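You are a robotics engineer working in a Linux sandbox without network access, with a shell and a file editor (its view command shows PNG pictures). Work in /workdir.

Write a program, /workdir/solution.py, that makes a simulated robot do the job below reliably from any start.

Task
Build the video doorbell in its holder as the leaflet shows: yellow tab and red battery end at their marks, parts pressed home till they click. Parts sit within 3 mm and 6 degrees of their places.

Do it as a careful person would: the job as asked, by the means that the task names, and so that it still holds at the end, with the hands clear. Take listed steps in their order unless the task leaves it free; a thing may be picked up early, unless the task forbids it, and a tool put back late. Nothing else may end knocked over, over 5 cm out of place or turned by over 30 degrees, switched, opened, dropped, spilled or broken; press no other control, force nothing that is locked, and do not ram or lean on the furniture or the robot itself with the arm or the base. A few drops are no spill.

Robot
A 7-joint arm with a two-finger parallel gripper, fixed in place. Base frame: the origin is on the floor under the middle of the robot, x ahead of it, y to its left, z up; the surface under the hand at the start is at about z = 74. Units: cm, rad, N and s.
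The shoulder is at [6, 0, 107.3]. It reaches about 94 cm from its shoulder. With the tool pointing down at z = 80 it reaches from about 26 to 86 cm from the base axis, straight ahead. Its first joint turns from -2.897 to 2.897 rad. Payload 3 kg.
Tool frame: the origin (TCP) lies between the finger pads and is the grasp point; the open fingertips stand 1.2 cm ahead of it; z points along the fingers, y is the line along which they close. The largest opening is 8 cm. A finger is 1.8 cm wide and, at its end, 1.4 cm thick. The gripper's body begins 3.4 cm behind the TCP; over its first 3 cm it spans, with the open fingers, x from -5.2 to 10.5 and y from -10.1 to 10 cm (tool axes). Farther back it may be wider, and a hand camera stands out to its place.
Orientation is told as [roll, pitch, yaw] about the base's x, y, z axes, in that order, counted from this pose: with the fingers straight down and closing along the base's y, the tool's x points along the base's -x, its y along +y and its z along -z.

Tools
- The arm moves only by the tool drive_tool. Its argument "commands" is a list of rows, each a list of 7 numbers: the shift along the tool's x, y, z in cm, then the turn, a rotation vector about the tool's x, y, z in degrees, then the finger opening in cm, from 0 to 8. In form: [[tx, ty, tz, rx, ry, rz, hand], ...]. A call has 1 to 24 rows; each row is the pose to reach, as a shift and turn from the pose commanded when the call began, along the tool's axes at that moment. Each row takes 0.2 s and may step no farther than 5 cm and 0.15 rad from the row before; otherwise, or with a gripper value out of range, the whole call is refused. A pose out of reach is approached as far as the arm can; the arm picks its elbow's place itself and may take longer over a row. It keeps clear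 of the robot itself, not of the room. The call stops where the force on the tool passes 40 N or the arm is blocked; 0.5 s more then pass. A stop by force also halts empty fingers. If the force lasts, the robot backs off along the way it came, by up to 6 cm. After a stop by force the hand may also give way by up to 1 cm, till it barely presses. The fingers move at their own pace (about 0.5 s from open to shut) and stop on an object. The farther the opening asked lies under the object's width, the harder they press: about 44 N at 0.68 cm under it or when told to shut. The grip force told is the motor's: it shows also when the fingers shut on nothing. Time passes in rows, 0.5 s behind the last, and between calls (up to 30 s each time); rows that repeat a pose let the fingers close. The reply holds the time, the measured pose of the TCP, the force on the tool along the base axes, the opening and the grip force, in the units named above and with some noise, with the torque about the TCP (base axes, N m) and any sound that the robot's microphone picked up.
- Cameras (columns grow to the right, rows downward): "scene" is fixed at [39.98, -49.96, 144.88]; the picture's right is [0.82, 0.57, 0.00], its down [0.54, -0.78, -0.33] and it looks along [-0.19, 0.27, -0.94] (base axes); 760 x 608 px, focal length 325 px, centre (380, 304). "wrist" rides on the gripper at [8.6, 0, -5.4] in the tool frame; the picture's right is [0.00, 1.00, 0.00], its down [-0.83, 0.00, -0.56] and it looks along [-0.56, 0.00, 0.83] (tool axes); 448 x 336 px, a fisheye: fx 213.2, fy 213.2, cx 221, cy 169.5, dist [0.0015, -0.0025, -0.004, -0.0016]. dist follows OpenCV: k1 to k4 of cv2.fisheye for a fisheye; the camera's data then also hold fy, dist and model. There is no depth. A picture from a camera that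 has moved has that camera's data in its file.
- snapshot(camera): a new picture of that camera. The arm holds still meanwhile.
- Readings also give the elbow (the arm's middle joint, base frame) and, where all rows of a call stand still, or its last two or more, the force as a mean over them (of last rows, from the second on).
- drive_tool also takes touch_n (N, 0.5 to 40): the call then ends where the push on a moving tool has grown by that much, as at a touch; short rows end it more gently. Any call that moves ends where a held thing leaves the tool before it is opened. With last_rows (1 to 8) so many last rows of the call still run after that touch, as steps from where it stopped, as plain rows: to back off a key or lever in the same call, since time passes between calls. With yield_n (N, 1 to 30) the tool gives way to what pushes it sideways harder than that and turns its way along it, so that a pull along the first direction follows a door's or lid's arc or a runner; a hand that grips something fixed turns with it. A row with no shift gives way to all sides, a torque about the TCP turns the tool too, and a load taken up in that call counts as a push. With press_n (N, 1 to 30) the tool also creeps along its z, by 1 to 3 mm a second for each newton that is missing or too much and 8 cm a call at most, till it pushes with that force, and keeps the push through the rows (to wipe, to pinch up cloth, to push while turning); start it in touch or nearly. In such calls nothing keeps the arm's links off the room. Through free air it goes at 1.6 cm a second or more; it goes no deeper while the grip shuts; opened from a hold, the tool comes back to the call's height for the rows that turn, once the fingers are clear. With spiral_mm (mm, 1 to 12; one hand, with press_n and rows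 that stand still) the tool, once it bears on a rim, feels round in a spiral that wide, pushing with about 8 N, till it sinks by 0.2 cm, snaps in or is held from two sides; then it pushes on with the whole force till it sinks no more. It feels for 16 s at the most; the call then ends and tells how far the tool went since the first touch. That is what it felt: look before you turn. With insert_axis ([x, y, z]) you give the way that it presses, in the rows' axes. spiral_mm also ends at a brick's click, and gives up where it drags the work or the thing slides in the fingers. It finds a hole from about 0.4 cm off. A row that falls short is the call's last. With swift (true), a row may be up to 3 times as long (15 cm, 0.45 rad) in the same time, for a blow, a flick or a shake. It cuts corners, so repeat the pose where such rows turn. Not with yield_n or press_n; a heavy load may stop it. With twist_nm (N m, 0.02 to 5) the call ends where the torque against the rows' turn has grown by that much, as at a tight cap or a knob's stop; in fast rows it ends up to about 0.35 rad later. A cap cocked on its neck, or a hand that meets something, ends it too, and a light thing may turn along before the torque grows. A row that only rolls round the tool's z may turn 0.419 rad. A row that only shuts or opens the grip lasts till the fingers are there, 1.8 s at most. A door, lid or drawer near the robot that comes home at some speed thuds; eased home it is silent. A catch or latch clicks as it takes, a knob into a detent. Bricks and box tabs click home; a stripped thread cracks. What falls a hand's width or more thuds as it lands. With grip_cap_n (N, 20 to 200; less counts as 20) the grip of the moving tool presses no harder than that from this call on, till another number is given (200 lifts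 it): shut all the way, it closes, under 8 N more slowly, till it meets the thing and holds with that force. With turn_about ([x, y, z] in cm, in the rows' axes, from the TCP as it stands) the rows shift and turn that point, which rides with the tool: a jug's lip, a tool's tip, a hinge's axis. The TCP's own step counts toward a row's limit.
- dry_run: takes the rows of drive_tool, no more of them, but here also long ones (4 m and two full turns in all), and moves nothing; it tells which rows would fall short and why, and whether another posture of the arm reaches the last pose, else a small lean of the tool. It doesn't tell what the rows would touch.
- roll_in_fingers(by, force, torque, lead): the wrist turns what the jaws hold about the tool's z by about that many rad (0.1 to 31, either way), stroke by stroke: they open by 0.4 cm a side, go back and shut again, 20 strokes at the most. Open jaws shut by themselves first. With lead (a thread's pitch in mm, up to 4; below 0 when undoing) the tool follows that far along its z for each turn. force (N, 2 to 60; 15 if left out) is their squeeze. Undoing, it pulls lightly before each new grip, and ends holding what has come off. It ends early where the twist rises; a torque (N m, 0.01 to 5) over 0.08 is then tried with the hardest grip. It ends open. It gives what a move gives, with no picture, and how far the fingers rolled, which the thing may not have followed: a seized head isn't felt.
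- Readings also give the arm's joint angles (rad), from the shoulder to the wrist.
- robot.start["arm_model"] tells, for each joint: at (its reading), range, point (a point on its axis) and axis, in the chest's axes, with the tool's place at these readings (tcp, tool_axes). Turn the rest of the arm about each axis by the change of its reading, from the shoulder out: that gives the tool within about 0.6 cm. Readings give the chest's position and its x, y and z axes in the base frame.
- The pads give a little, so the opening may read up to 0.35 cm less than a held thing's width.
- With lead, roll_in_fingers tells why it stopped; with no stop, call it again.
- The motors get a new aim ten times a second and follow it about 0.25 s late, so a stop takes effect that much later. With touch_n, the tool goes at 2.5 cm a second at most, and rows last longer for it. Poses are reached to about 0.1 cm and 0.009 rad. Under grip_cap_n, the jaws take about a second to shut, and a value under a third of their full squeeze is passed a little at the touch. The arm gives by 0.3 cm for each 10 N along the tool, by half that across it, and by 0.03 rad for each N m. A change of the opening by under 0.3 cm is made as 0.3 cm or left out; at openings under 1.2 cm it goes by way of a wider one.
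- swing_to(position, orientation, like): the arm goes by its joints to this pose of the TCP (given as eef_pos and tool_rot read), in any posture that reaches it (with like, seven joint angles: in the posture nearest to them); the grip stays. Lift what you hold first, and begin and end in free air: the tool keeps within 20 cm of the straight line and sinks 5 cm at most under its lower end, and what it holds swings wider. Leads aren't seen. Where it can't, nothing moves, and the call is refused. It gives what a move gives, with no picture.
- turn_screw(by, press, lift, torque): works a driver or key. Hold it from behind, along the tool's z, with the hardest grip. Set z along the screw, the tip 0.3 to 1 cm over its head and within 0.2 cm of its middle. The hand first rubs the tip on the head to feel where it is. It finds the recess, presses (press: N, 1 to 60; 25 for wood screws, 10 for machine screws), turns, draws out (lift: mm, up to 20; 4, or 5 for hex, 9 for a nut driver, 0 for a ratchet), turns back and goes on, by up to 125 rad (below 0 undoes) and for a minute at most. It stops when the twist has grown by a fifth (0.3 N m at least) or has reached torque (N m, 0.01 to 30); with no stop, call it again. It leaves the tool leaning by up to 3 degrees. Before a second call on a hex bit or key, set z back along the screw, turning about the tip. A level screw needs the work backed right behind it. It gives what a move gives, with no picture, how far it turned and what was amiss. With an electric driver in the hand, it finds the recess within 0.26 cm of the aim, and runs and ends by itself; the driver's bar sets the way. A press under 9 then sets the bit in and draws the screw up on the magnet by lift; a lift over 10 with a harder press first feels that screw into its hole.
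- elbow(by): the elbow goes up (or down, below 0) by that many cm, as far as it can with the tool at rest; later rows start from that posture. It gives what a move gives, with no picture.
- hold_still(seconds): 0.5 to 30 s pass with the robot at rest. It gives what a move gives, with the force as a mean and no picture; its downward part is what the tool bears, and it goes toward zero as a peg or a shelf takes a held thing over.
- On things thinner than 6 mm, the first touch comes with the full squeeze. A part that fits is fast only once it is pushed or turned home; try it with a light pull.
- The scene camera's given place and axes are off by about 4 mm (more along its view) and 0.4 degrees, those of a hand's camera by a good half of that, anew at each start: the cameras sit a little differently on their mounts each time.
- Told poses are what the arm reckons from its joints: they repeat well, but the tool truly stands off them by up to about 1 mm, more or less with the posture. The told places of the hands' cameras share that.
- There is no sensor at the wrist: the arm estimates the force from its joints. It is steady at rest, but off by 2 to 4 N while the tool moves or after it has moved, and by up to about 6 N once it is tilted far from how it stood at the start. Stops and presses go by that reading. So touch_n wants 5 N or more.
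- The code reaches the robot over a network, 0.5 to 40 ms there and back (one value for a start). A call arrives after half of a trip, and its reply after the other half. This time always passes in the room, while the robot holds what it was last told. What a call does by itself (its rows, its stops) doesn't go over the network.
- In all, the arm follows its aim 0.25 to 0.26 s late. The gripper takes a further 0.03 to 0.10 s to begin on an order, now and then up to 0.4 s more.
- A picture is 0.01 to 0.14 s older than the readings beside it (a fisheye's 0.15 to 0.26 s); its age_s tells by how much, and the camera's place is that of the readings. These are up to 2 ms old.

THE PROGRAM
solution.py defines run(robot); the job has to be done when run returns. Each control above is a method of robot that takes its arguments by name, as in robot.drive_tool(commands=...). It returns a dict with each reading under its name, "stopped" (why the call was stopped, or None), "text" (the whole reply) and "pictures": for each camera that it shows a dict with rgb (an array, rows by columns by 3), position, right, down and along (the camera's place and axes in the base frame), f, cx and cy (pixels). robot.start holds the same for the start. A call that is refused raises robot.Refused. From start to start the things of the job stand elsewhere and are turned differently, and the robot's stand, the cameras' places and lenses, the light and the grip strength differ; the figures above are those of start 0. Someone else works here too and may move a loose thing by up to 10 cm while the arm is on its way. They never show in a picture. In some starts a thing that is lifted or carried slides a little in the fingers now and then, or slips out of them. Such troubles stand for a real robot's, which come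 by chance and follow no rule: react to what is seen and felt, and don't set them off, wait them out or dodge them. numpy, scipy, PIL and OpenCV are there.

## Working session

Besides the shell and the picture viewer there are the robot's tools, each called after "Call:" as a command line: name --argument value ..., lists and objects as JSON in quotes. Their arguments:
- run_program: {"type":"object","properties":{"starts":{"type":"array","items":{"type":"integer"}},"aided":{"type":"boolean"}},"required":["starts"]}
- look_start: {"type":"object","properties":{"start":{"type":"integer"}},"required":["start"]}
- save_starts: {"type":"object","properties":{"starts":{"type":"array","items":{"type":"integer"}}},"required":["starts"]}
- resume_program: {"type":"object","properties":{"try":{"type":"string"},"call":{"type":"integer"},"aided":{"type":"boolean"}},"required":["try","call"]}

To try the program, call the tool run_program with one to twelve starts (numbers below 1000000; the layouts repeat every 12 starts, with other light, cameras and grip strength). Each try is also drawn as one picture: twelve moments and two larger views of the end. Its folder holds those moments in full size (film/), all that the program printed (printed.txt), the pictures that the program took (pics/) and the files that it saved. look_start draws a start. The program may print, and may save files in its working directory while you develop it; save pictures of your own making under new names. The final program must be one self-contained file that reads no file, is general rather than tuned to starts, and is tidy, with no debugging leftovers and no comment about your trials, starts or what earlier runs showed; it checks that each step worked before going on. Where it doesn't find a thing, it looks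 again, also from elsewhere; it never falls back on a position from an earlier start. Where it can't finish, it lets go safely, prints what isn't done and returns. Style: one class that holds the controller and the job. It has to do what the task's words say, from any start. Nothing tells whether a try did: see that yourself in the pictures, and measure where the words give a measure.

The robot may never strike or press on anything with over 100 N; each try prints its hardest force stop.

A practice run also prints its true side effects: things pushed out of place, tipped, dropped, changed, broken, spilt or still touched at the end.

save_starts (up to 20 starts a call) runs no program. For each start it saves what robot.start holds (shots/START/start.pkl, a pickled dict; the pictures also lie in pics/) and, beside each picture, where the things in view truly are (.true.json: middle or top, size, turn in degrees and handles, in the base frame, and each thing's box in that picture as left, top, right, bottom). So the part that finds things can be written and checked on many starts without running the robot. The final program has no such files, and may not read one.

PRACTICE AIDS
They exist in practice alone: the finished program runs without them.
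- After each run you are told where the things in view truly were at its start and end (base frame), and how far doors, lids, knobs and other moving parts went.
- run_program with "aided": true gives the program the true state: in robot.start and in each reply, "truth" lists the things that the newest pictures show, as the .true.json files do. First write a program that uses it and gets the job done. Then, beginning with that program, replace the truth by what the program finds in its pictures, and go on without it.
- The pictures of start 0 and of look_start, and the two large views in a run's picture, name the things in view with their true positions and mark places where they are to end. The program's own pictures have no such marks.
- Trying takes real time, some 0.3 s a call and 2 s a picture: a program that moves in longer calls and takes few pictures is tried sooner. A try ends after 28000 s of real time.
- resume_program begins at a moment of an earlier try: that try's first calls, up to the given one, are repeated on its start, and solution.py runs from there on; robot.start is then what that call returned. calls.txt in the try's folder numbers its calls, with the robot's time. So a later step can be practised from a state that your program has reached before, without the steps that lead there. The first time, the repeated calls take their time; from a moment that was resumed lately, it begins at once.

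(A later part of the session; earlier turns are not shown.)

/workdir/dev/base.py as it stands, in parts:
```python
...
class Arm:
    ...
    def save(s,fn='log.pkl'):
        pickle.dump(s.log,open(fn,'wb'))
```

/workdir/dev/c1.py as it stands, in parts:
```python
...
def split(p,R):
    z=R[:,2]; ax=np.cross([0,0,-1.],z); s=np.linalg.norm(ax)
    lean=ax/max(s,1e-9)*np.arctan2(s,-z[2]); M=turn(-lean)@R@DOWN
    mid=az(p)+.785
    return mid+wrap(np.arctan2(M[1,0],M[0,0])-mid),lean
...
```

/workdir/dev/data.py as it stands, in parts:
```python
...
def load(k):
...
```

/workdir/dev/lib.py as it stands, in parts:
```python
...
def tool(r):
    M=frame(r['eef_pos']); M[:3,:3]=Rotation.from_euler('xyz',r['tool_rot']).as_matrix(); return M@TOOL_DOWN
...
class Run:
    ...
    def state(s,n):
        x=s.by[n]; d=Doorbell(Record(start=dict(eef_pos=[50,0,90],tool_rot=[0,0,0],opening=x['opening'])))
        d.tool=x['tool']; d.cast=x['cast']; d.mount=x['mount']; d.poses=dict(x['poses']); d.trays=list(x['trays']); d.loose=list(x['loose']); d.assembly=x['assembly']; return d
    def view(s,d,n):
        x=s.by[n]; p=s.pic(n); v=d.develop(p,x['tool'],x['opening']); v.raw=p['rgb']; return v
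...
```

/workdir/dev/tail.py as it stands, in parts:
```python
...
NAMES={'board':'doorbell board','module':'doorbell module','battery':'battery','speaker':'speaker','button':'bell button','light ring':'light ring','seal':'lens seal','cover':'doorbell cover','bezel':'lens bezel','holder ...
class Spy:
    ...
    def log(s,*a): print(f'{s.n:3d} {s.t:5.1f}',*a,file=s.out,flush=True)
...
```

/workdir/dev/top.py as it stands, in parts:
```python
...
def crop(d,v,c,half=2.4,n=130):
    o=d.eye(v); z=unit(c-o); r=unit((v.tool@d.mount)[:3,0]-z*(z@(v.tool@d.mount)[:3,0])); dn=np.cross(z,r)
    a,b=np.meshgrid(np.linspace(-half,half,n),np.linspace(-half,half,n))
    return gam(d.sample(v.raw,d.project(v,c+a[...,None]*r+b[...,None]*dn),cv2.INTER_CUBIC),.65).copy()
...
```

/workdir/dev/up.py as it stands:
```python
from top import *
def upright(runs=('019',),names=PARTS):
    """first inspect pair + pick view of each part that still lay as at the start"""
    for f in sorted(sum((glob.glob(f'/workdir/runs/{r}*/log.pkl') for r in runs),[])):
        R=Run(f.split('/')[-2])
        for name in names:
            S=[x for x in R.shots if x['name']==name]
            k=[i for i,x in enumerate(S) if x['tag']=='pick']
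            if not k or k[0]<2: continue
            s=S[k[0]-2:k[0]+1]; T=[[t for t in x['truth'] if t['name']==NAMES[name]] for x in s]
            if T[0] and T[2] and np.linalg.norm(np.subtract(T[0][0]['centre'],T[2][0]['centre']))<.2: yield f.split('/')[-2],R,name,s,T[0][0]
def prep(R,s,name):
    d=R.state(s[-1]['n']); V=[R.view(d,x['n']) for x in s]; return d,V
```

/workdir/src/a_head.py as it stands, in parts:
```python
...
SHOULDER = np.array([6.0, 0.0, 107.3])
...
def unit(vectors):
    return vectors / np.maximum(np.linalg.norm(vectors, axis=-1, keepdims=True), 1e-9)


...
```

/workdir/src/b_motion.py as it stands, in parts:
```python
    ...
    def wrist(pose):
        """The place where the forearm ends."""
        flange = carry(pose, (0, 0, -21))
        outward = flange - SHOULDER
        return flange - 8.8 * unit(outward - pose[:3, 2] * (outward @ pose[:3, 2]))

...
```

View /workdir/v/a.png

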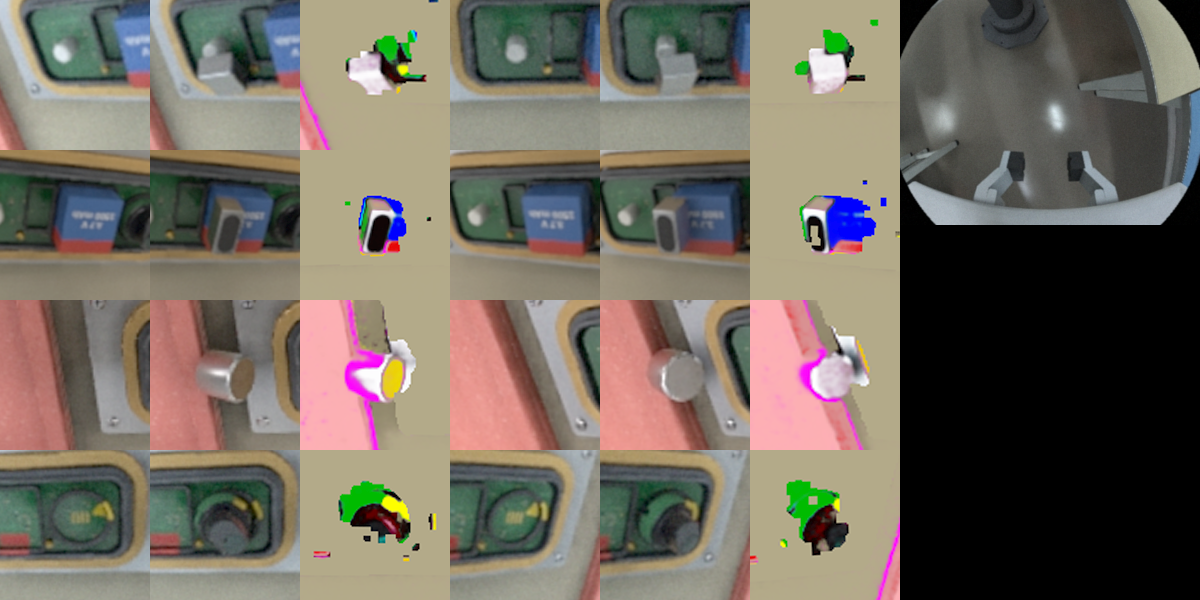

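```bash
cd /workdir/dev; export OMP_NUM_THREADS=1 OPENBLAS_NUM_THREADS=1; cat > u23.py <<'E'
from up import *
import pickle
st=pickle.load(open(sorted(glob.glob('/workdir/shots/*/start.pkl'))[0],'rb')); am=st['arm_model']
J=am['joints'] if isinstance(am,dict) and 'joints' in am else am
print([j['range'] for j in J])
R=Run('021_start53'); d=R.state(R.shots[-1]['n'])
X=[]
for f in glob.glob('/workdir/runs/02[01]*/log.pkl')+glob.glob('/workdir/runs/019*/log.pkl'):
    for c in Run(f.split('/')[-2]).calls:
        r=c[4]; T=tool(r); w=d.wrist(T)-SHOULDER; s=np.linalg.norm(w)
        X.append((s,np.arccos(unit(w)@T[:3,2]),r['joint angles'][5],r['joint angles'][2],c[0] if 'joint 6' in r['text'] and 'at its end' in r['text'] else 0))
X=np.array(X); bend=np.arccos(np.clip((X[:,0]**2+39.3**2-32.7**2)/(2*39.3*X[:,0]),-1,1)); a=X[:,1]-bend
A=np.c_[a,np.ones(len(a))]; k=np.linalg.lstsq(A,X[:,2],rcond=None)[0]; e=A@k-X[:,2]; print(k,e.std(),np.percentile(e,[.2,1,99,99.8])); print(np.c_[X,a][X[:,4]>0][:4].round(2))
R.pc(648,651); print([c[4]['joint angles'] for c in R.calls if c[0]==651])
S=[x for x in R.shots if x['name']=='bezel' and x['n']>526][:3]; t=[t for t in S[0]['truth'] if t['name']==NAMES['bezel']][0]; print(t)
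ims=[crop(d,R.view(d,x['n']),np.array(t['centre']),2.3,190) for x in S]
R=Run('020_start37'); S=[x for x in R.shots if x['name']=='bezel' and x['tag']=='top']; d=R.state(S[0]['n']); t=[t for t in S[0]['truth'] if t['name']==NAMES['bezel']][0]
ims+=[crop(d,R.view(d,x['n']),np.array(t['centre']),2.3,190) for x in S]
Image.fromarray(np.hstack(ims)).save('/workdir/v/a.png')
E
python u23.py
```

```text
Traceback (most recent call last):
  File "/workdir/dev/u23.py", line 5, in <module>
    print([j['range'] for j in J])
           ~^^^^^^^^^
TypeError: string indices must be integers, not 'str'
```

View /workdir/v/a.png

```text
The path /workdir/v/a.png does not exist. Please provide a valid path.
```

```bash
cd /workdir/dev; export OMP_NUM_THREADS=1 OPENBLAS_NUM_THREADS=1; sed -i "s/^print(\[j\['range'\] for j in J\])/print(re.findall(r\"'range': [^]]*\",str(am)))/" u23.py; python u23.py
```

```text
["'range': [[-2.86234, 2.86234"]
[ 0.93969735 -0.12609744] 0.14182249886842177 [-1.19953597 -0.69290738  0.10927254  0.94150163]
[[ 2.736e+01  6.200e-01 -5.700e-01  2.000e-02  6.420e+02 -3.500e-01]
 [ 2.778e+01  6.000e-01 -5.700e-01  1.000e-02  6.430e+02 -3.600e-01]
 [ 2.798e+01  6.000e-01 -5.800e-01  1.000e-02  6.450e+02 -3.700e-01]
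 [ 3.010e+01  6.000e-01 -5.700e-01  1.800e-01  6.480e+02 -3.500e-01]]
648 put_down 3 {} t 1179.8 [ 48.95 -13.04   5.87] F [-1. -0. -1.] o 3.27 g 36.1  
649 put_down 18 {'touch_n': 5} t 1180.9 [ 49.   -13.07   5.43] F [-3.  0. -2.] o 3.27 g 35.8  
650 put_down 3 {} t 1182.0 [ 49.   -13.07   5.96] F [-1. -1. -4.] o 3.27 g 36.4  
651 put_down 18 {'touch_n': 5} t 1183.3 [ 49.01 -13.08   5.11] F [-0. -1.  0.] o 3.27 g 36.3  
[[-0.651, 0.494, 0.29, 2.744, -0.033, -0.583, -0.272]]
{'name': 'lens bezel', 'centre': [48.9, -5.5, 74.6], 'size': [3.4, 3.4, 1.1], 'yaw': 88.0, 'tilt': 180, 'foot_top_z': [74.0, 75.1]}
```

View /workdir/v/a.png

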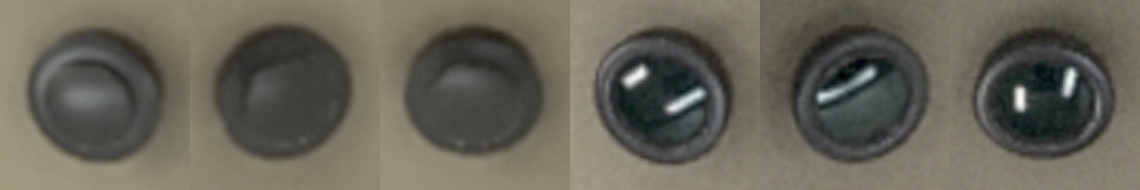

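```bash
cd /workdir/src; wc -l *; cat a_head.py b_motion.py
```

```text
  294 a_head.py
  144 b_motion.py
  446 c_vision.py
  151 d_search.py
  259 e_job.py
 1294 total
"""Builds the video doorbell in its holder, guided by the wrist camera and by touch.

Units are cm, rad and N.  A pose is a 4 x 4 matrix in the base frame.  The frame of a
thing has its origin in the middle of its underside, with z up; in the finished doorbell
all frames are parallel, and x points from the lens to the button.
"""
import re
from contextlib import suppress
from itertools import product
from types import SimpleNamespace as Record

import cv2
import numpy as np
from scipy.spatial.transform import Rotation

TABLE_Z = 74.0
TRAY_FLOOR, TRAY_RIM = 0.8, 1.7
SHOULDER = np.array([6.0, 0.0, 107.3])
NEAREST, FARTHEST = 33.0, 92.0                  # the level distances from the shoulder at which the hand can work
SIDEWAYS = 50.0                                 # how far the work place reaches to either side of the holder
FINGERTIP = 1.2                                 # ahead of the TCP
CARRY_HEIGHT = 5.4                              # over the table, clear of all that lies on it
STIFFNESS = 23.0                                # of the arm, N per cm
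BENDING = 0.16                                  # how far a downward push bends the arm outward, per cm of its give
UP = np.array([0.0, 0.0, 1.0])
TOOL_DOWN = np.diag([-1.0, 1.0, -1.0, 1.0])     # the tool's axes at roll = pitch = yaw = 0

# Colours as (log G, log R/G, log B/G) relative to the lit table: name, middle and spread.
TRAY_TONE = (-0.2, 0.57, 0.1)
COLOURS = [
    ("ground", (-0.08, 0.0, 0.0), (0.2, 0.03, 0.04)),
    ("ground", (-0.7, -0.02, 0.02), (0.3, 0.035, 0.04)),
    ("tray", TRAY_TONE, (0.22, 0.06, 0.04)),
    ("tray", (-0.9, 0.57, 0.11), (0.4, 0.1, 0.06)),
    ("blend", (-0.1, 0.27, 0.09), (0.3, 0.12, 0.06)),
    ("dark", (-1.1, -0.07, 0.17), (0.4, 0.07, 0.06)),
    ("dark", (-1.5, 0.2, 0.18), (0.35, 0.13, 0.04)),
    ("pale", (0.3, -0.07, 0.16), (0.3, 0.04, 0.045)),
    ("green", (-0.45, -0.44, -0.15), (0.25, 0.17, 0.1)),
    ("blue", (-0.25, -0.3, 0.6), (0.3, 0.2, 0.12)),
    ("teal", (-0.15, -0.4, 0.22), (0.35, 0.1, 0.05)),
    ("red", (-0.72, 0.95, 0.09), (0.22, 0.12, 0.09)),
    ("yellow", (0.05, 0.16, -0.24), (0.2, 0.05, 0.08)),
    ("yellow", (-0.2, 0.08, -0.65), (0.4, 0.08, 0.22)),
]
HUES, MEANS, SPREADS = (np.array(column) for column in zip(*COLOURS))
# How much a pixel of some colour speaks for a surface; colours not named count as -1, a blend as 0.
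SURFACES = {
    "nothing": dict.fromkeys(HUES, 0),
    "vague": dict.fromkeys(HUES, 0),            # not even its border can be relied on
    "unknown": dict.fromkeys(HUES, 0),
    "around": {"ground": 0, "tray": 0, "red": -0.3},
    "shade": {"ground": 0.5, "tray": 0.5, "red": 0, "dark": -0.3},
    "mirror": {"pale": 0.3, "ground": 0, "tray": 0, "red": 0, "dark": -0.2},    # pale where it faces up
    "tray": {"tray": 1, "red": 0.7, "dark": 0, "pale": 0, "green": 0, "blue": 0, "teal": 0},
    "dark": {"dark": 1, "green": 0, "pale": -0.5},
    "glass": {"dark": 1, "teal": 0.7, "green": 0.3, "pale": 0},
    "pale": {"pale": 1, "dark": -0.5},
    "green": {"green": 1, "dark": 0, "yellow": 0, "teal": 0, "pale": -0.1},
    "blue": {"blue": 1, "pale": 0, "teal": 0},
    "teal": {"teal": 1, "dark": 0, "pale": 0},
    "bore": {"teal": 0.7, "dark": 0.3, "ground": 0, "tray": 0, "red": 0, "green": 0, "pale": 0},
    "red": {"red": 1, "tray": -0.2},
    "yellow": {"yellow": 2, "green": -0.5},
    "print": {"pale": 1, "dark": 0.3, "green": 0.3, "blue": 0.3, "teal": 0.3},
}
LABELS = list(SURFACES)
VAGUE, AROUND, MIRROR, SOLID = (LABELS.index(name) for name in ("vague", "around", "mirror", "tray"))
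VOTES = np.float32([[{"blend": 0, **votes}.get(hue, -1) for votes in SURFACES.values()] for hue in HUES])


def frame(shift=(0, 0, 0), turn=(0, 0, 0)):
    """The pose with this origin and this rotation vector."""
    pose = np.eye(4)
    pose[:3, :3] = cv2.Rodrigues(np.array(turn, float))[0]
    pose[:3, 3] = shift
    return pose


def carry(pose, points):
    """Points given in a frame, told in the frame's parent."""
    return np.asarray(points) @ pose[:3, :3].T + pose[:3, 3]


def unit(vectors):
    return vectors / np.maximum(np.linalg.norm(vectors, axis=-1, keepdims=True), 1e-9)


def wrap(angle):
    return (angle + np.pi) % (2 * np.pi) - np.pi


def heading(angle):
    return np.array([np.cos(angle), np.sin(angle), 0.0])


def azimuth(place):
    return np.arctan2(place[1] - SHOULDER[1], place[0] - SHOULDER[0])


def distance_out(places):
    return np.linalg.norm((places - SHOULDER)[..., :2], axis=-1)


def tilt(pose):
    """The angle between a frame's z and the vertical."""
    return np.arccos(np.clip(pose[2, 2], -1, 1))


def tool_pose(place, yaw, lean=(0, 0, 0)):
    """The tool pointing down, turned about the vertical and then leant by a level rotation vector."""
    return frame(place, lean) @ frame(turn=yaw * UP) @ TOOL_DOWN


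def lattice(*ranges, step):
    """Points that fill a box."""
    ticks = [np.linspace(low, high, int(np.ceil((high - low) / step)) + 1) for low, high in ranges]
    return np.stack(np.meshgrid(*ticks), axis=-1).reshape(-1, 3)


def block(half, heights, side, top=None, at=(0, 0), corner=0.05, hole=None):
    """An upright prism on a circle or a rounded rectangle.

    `hole` is (wall thickness, height of its floor).
    """
    if np.isscalar(half):
        half, corner = (half, half), half
    core = (np.array(half) - corner) * [[1, 1], [-1, 1], [-1, -1], [1, -1]]
    step = max(0.25, max(half) / 20)
    points, normals = [], []
    for k in range(4):
        start, end = core[k], core[(k + 1) % 4]
        arc = np.linspace(0, np.pi / 2, int(np.ceil(corner * np.pi / 2 / step)), endpoint=False)
        line = np.linspace(start, end, int(np.ceil(np.linalg.norm(end - start) / step)), endpoint=False)
        angles = k * np.pi / 2 + np.r_[arc, np.full(len(line), np.pi / 2)]
        normals.append(np.c_[np.cos(angles), np.sin(angles)])
        points.append(np.r_[np.tile(start, (len(arc), 1)), line] + corner * normals[-1] + at)
    points, normals = np.vstack(points), np.vstack(normals)
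    if hole:
        wall, floor = hole
        hole = block(np.subtract(half, wall), (floor, heights[1]), side, top, at, max(corner - wall, 0.05))
    return Record(rims=np.array([np.c_[points, np.full(len(points), z)] for z in heights]),
                  normals=np.c_[normals, np.zeros(len(normals))], half=np.array(half), corner=corner,
                  at=np.array(at), heights=heights, hole=hole,
                  side=LABELS.index(side), top=LABELS.index(top or side))


# The things as blocks, from the bottom up.
SHAPES = {
    "holder": [
        block((9.1, 4.01), (0, 0.83), "unknown", "pale", corner=0.2),
        block((7.54, 3.25), (0.88, 1.58), "unknown", "yellow", corner=1.99),
        block((6.94, 2.65), (1.58, 1.63), "glass", corner=1.4),
        block(0.15, (2.03, 2.04), "yellow", at=(-2.5, 1.4)),
        block(0.15, (2.03, 2.04), "yellow", at=(2.7, 1.4))],
    "tray": [
        block((11.6, 9.1), (-0.01, TRAY_FLOOR), "tray"),
        block((12.5, 10), (0, TRAY_RIM), "tray", hole=(0.9, TRAY_FLOOR))],
    "leaflet foot": [
        block((25, 5.5), (-0.02, -0.01), "around", at=(0, 4)),
        block((21, 4.7), (-0.01, 0), "print", at=(0, 4.8)),
        block((27, 1), (0, 0.01), "vague", at=(0, 10))],
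    "leaflet": [
        block((21.1, 15.5), (-17, 0), "print", at=(0, 15))],
    "shell": [
        block((6.6, 2.3), (1.5, 2.1), "unknown", corner=1.0, hole=(0.35, 1.5))],
    "snag": [
        block((0.9, 0.7), (-0.5, 0), "unknown")],
    "board": [
        block((6.09, 1.91), (0, 0.18), "green", corner=0.73),
        block((0.81, 0.44), (0.18, 0.19), "red", at=(-0.6, 1.3)),
        block(1.59, (0.2, 0.58), "dark", at=(-4.2, 0)),
        block(1.3, (0.58, 0.59), "vague", at=(-4.2, 0)),
        block((1.73, 1.9), (0.2, 0.63), "vague", at=(-0.6, 0), hole=(0.18, 0.2)),
        block((0.8, 1.47), (0.2, 0.75), "vague", at=(1.9, -0.33), hole=(0.18, 0.2)),
        block(0.45, (0.2, 1.32), "pale", at=(4.2, 0))],
    "module": [
        block(0.75, (-0.04, -0.03), "vague"),
        block(1.22, (-0.02, -0.01), "dark"),
        block(1.27, (0, 0.88), "green", "dark"),
        block((0.15, 0.31), (0.72, 0.89), "yellow", at=(-1.16, -0.44), corner=0.1),
        block((0.69, 1.06), (0.9, 1.92), "dark", corner=0.69),
        block(0.46, (1.92, 1.93), "glass", at=(0, 0.39))],
    "battery": [
        block((1.43, 1.17), (0, 1.67), "blue", at=(0, -0.42)),
        block((1.43, 0.42), (0, 1.67), "red", at=(0, 1.17))],
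    "speaker": [
        block((0.54, 1.11), (0, 1.58), "mirror", "pale"),
        block((0.38, 0.92), (1.62, 1.63), "dark", corner=0.38)],
    "button": [
        block(0.58, (-0.02, -0.01), "vague"),
        block(1.02, (0, 1.89), "mirror", "pale")],
    "light ring": [
        block(1.16, (-0.02, -0.01), "bore"),
        block(1.45, (0, 2.02), "teal"),
        block(1.24, (2.02, 2.43), "teal"),
        block(1.12, (2.43, 2.44), "bore")],
    "seal": [
        block(1.3, (-0.02, -0.01), "shade"),
        block(1.58, (0, 1.63), "dark", hole=(0.22, 0))],
    "cover": [
        block((6.79, 2.49), (0, 2.39), "mirror", "pale", corner=1.2),
        block(1.92, (2.42, 2.43), "dark", at=(-4.2, 0)),
        block(1.38, (2.42, 2.43), "unknown", at=(-4.2, 0)),
        block(1.36, (2.36, 2.37), "unknown", at=(4.2, 0))],
    "bezel": [
        block(1.66, (0.35, 1.08), "dark", "glass")],
}
# The colour by which a thing is spotted, and the turn after which it looks the same (0 if round).
LOOKS = {
    "holder": ("yellow", np.pi), "tray": ("tray", np.pi), "board": ("green", 2 * np.pi),
    "module": ("dark", 2 * np.pi), "battery": ("blue", 2 * np.pi), "speaker": ("dark", np.pi),
    "button": ("pale", 0), "light ring": ("teal", 0), "seal": ("dark", 0),
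    "cover": ("pale", 2 * np.pi), "bezel": ("dark", 0),
}

# The ways in which a small part may lie, as rotation vectors.
POSTURES = np.pi * np.array([(0, 0, 0), (0.15, 0, 0), (0.5, 0, 0), (1, 0, 0), (0.7, 0, 0),
                             (0, 0.5, 0), (-0.5, 0, 0), (0, -0.5, 0)])
POSTURE_COUNTS = {"board": 1, "cover": 1, "seal": 3, "button": 5, "light ring": 5, "bezel": 5, "speaker": 6}
# Of two end faces alike in shape, the one with a pattern: 0 for the underside, 1 for the top.
PATTERNED = {"battery": 1, "button": 0}
LEAFLET_SLOPE = np.radians(60)


def grip(across, width, at, depth, leeway=0.0):
    """A hold on a part: the closing direction (None for any), the width met, a point between the pads
    that the fingertips pass by `depth`, and how far that point may shift along the gripped faces."""
    return Record(across=across, width=width, at=np.array(at, float), depth=depth, leeway=leeway)


def fitting(seat, rim, lodged, clicks, *grips):
    """How a part goes in: its seat in the holder's frame, the height at which it lands if it misses the
    way in, and the height under which it has found it. Only the first grip leaves room for the fingers."""
    return Record(seat=np.array(seat, float), rim=rim, lodged=lodged, clicks=clicks, grips=grips)


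# The parts in the leaflet's order.
X, Y = 0.0, np.pi / 2
PARTS = {
    "board": fitting((0, 0, 1.5), 2.1, 2.0, False, grip(Y, 3.6, (-0.6, 0, 0.5), 0.25, 1.3),
                     grip(None, 0.8, (4.2, 0, 1.0), 0.4), grip(None, 3.1, (-4.2, 0, 0.4), 0.1)),
    "module": fitting((-4.2, 0, 1.7), 2.1, 1.95, True, grip(X, 1.35, (0, 0, 1.65), 0.3, 0.3),
                      grip(Y, 2.1, (0, 0, 1.65), 0.3), grip(None, 2.5, (0, 0, 0.6), 0.35)),
    "battery": fitting((-0.58, 0.02, 1.7), 2.2, 1.98, True, grip(Y, 3.15, (0, 0, 1.35), 0.55, 0.9),
                       grip(X, 2.85, (0, 0, 1.35), 0.55, 1.0)),
    "speaker": fitting((1.92, -0.3, 1.7), 2.3, 1.98, False, grip(Y, 2.2, (0.2, 0, 1.3), 0.5),
                       grip(X, 1.1, (0, 0, 1.3), 0.5, 0.7)),
    "button": fitting((4.2, 0, 2.4), 2.85, 2.68, True, grip(None, 2.05, (0, 0, 1.5), 0.7)),
    "light ring": fitting((4.2, 0, 1.7), 4.3, 1.95, False, grip(None, 2.8, (0, 0, 1.6), 0.4)),
    "seal": fitting((-4.2, 0, 2.1), 3.6, 3.0, False, grip(None, 0.35, (0, 1.4, 1.35), 0.3)),
    "cover": fitting((0, 0, 1.7), 4.3, 1.98, True, grip(Y, 4.95, (0, 0, 2.0), 1.0, 4.5)),
    "bezel": fitting((-4.2, 0, 3.85), 4.2, 4.08, True, grip(None, 3.25, (0, 0, 0.87), 0.25)),
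}
# How a grasp may depart from a grip: the widest range of each departure and its cost per unit.
DEPARTURES = {
    "turn": (np.pi, 0), "pitch": (np.pi, 2), "twist": (0.6, 3), "roll": (0.25, 4), "along": (1, 0.7),
    "aside": (0.5, 2), "off": (0.35, 1), "shallower": (0.9, 1.2), "wider": (0.35, 0.5),
}
RANGES, COSTS = np.array(list(DEPARTURES.values())).T

# A finger's sections along the tool: z, half width along x, inner and outer y from the pad.
FINGER = [(1.25, 0.95, -0.05, 1.45), (-0.9, 1.0, -0.05, 1.6), (-2.2, 1.1, 1.0, 3.0), (-3.6, 1.2, 0.3, 3.0)]
FINGER_POINTS = np.vstack([lattice((-0.9, 0.9), (0, 1.4), (0, FINGERTIP), step=0.62),
                           lattice((-1, 1), (0.5, 2.6), (-2.4, -1.4), step=1.1)])
# The hand, the camera, the box opposite it and the flange.
BODY_POINTS = np.vstack([lattice((-2.6, 2.6), (-10.1, 10.1), (-3.4, -3.4), step=1.8),
                         *(block((2.8, 10.1), (-9.5, -6.5), "pale", corner=1).rims[:, ::3]),
                         lattice((6.6, 10.6), (-2, 2), (-8.4, -4.4), step=2),
                         lattice((-5.3, -5.3), (-2.5, 2.5), (-9, -5), step=1.7),
                         lattice((9.5, 9.5), (-2, 2), (-16, -12), step=2),
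                         *(block(5, (-18, -12), "pale").rims[:, ::8])])


class Doorbell:
    """Drives the arm, finds the things in its pictures and fits the parts one by one."""

    def __init__(self, robot):
        self.robot = robot
        self.reading = robot.start
        self.tool = self.measured()             # the pose last commanded
        self.hand = 8.0                         # the opening last commanded
        self.clicked = False
        self.random = np.random.default_rng(0)
        self.cast = None                        # the table's hue in this light
        self.mount = None                       # the wrist camera's pose on the tool
        self.poses = {}
        self.upward = {}                        # where the z of a part should point after it was set down
        self.trays = []
        self.snags = []                         # unseen things that a fingertip met
        self.loose = list(PARTS)
        self.held = None
        self.work_views = []                    # the holder as it looked before the present part
        self.setback = None                     # what ended the last attempt

    # ------------------------------------------------------------------ moving

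    def measured(self):
        turn = Rotation.from_euler("xyz", self.reading["tool_rot"]).as_rotvec()
        return frame(self.reading["eef_pos"], turn) @ TOOL_DOWN

    @staticmethod
    def yaw_and_lean(pose):
        """The inverse of tool_pose, with the yaw that the last joint reaches without passing its stop."""
        axis = np.cross(-UP, pose[:3, 2])
        lean = unit(axis) * np.arctan2(np.linalg.norm(axis), -pose[2, 2])
        level = frame(turn=-lean) @ pose @ TOOL_DOWN
        middle = azimuth(pose[:3, 3]) + np.pi / 4
        return middle + wrap(np.arctan2(level[1, 0], level[0, 0]) - middle), lean

    def line(self, start, end, step):
        """Poses from one to another, at most `step` cm and one row's turn apart."""
        (yaw0, lean0), (yaw1, lean1) = self.yaw_and_lean(start), self.yaw_and_lean(end)
        shift, turn = end[:3, 3] - start[:3, 3], abs(yaw1 - yaw0) + np.linalg.norm(lean1 - lean0)
        count = int(np.ceil(max(1, np.linalg.norm(shift) / step, turn / 0.14)))
        return [tool_pose(start[:3, 3] + t * shift, yaw0 + t * (yaw1 - yaw0), lean0 + t * (lean1 - lean0))
                for t in np.arange(1, count + 1) / count]

    def drive(self, poses, **options):
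        """Runs through poses and tells whether the last was reached. Raises if a held part is lost."""
        for first in range(0, len(poses), 24):
            rows = np.linalg.inv(self.tool) @ poses[first:first + 24]
            turns = Rotation.from_matrix(rows[:, :3, :3]).as_rotvec(degrees=True)
            self.reading = self.robot.drive_tool(
                commands=np.c_[rows[:, :3, 3], turns, np.full(len(rows), self.hand)].tolist(), **options)
            self.tool = self.tool @ rows[-1]
            for sound in re.findall("snap|click|pop", str(self.reading.get("heard"))):
                self.clicked = sound != "pop"
            stopped = bool(self.reading["stopped"]) or any(key.startswith("out of reach") for key in self.reading)
            if stopped:
                break
        error = np.linalg.inv(self.tool) @ self.measured()
        share = 1.0 if stopped or np.linalg.norm(error[:3, 3]) > 0.12 else 0.5
        self.tool = self.tool @ frame(share * error[:3, 3], share * Rotation.from_matrix(error[:3, :3]).as_rotvec())
        if self.held and self.reading["opening"] < 0.4 * self.held.width:
            name, self.held = self.held.name, None
            self.poses[name] = frame((*self.tool[:2, 3], TABLE_Z))
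            raise RuntimeError(f"the {name} slipped out of the fingers")
        return not stopped

    def move(self, goal, step=3.0, **options):
        return self.drive(self.line(self.tool, goal, step) + [goal] * 2, **options)

    def stay(self, rows, **options):
        return self.drive([self.tool] * rows, **options)

    def rise(self, distance, step=2.0):
        self.move(frame(distance * UP) @ self.tool, step)

    def feel(self, goal, step, force, slack):
        """Goes toward a pose till it touches something, and tells whether it came within `slack`.

        The arm's sense of force errs now and then, so an earlier touch has to repeat.
        """
        for last in (False, True):
            self.move(goal, step, touch_n=force)
            lack = (goal - self.measured())[:3, 3]
            if last or np.linalg.norm(lack) < slack:
                return np.linalg.norm(lack) < slack
            self.move(frame(-0.5 * unit(lack)) @ self.tool)

    def travel(self, goal):
        """Goes to a pose over the things on the table, around the arm's own base and clear of the leaflet."""
        def outside(pose):
            return frame(max(0, NEAREST - distance_out(pose[:3, 3])) * heading(azimuth(pose[:3, 3]))) @ pose

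        inward = -heading(azimuth(self.poses.get("holder", goal)[:3, 3]))
        room = min(1.0, self.clearance([self.tool]), self.clearance([goal])) - 0.1
        step, routes = 3.0 if self.held else 4.6, []
        for detour in (0, 4, 8, 14):
            aside = frame(detour * (inward + 0.3 * UP))
            marks = [self.tool, *(outside(aside @ pose) for pose in [self.tool, *self.line(self.tool, goal, step)]), goal]
            routes.append([pose for start, end in zip(marks, marks[1:]) for pose in self.line(start, end, step + 0.2)])
            if self.clearance(routes[-1]) >= room:
                break
        if not self.drive(max(routes, key=self.clearance) + [goal]):
            raise RuntimeError("the arm was stopped on its way")

    # ------------------------------------------------------------------ room for the hand

    @staticmethod
    def distance(shape, points):
        """How far points, given in a shape's frame, are from it; below 0 inside."""
        def outline(part):
            off = np.abs(points[..., :2] - part.at) - part.half + part.corner
            return np.linalg.norm(np.maximum(off, 0), axis=-1) + np.minimum(off.max(-1), 0) - part.corner

        distances = []
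        for part in shape:
            across = np.maximum(outline(part), -outline(part.hole)) if part.hole else outline(part)
            above = np.maximum(part.heights[0] - points[..., 2], points[..., 2] - part.heights[1])
            distances.append(np.hypot(np.maximum(across, 0), np.maximum(above, 0))
                             + np.minimum(np.maximum(across, above), 0))
        return np.min(distances, axis=0)

    def room_at(self, points, far=2.0):
        """The distance from each point to the nearest thing on the table, up to `far`."""
        things = [*self.poses.items(), *product(["tray"], self.trays), *product(["snag"], self.snags)]
        room = np.full(points.shape[:-1], far)
        for name, pose in things:
            corners = carry(pose, self.corners(name))
            near = points[..., 2] < corners[:, 2].max() + far
            near[near] = ((points[near] > corners.min(0) - far) & (points[near] < corners.max(0) + far)).all(1)
            room[near] = np.minimum(room[near], self.distance(SHAPES[name], carry(np.linalg.inv(pose), points[near])))
        return room

    def rooms(self, poses, openings):
        """The room that the hand and what it holds have in each pose; the body counts as larger."""
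        poses = np.array(poses)
        own = [BODY_POINTS, FINGER_POINTS, FINGER_POINTS * [1, -1, 1]]
        if self.held:
            own.append(carry(self.held.pose, self.corners(self.held.name)[::5]))
        sides = np.concatenate([np.full(len(points), side) for points, side in zip(own, (0, 0.5, -0.5, 0))])
        own = np.vstack(own) + np.multiply.outer(np.multiply.outer(openings, sides), (0, 1, 0))
        points = own @ poses[:, :3, :3].transpose(0, 2, 1) + poses[:, None, :3, 3]
        room = np.minimum(self.room_at(points), points[..., 2] - TABLE_Z + 0.1)
        room[:, :len(BODY_POINTS)] -= 0.4
        return room.min(1)

    def clearance(self, poses, opening=None):
        return self.rooms(poses, self.reading["opening"] if opening is None else opening).min()

    @staticmethod
    def corners(name):
        return np.vstack([part.rims.reshape(-1, 3) for part in SHAPES[name]])

    @staticmethod
    def wrist(pose):
        """The place where the forearm ends."""
        flange = carry(pose, (0, 0, -21))
        outward = flange - SHOULDER
        return flange - 8.8 * unit(outward - pose[:3, 2] * (outward @ pose[:3, 2]))

    def strain(self, pose):
        """0 for a pose that the arm takes with ease, 1 and more for one that it cannot take."""
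        stretch = np.linalg.norm(self.wrist(pose) - SHOULDER)
        twist = abs(self.yaw_and_lean(pose)[0] - azimuth(pose[:3, 3]) - np.pi / 4)
        return max(0, (stretch - 69.5) / 1.7, (twist - 2.3) / 0.4)
```

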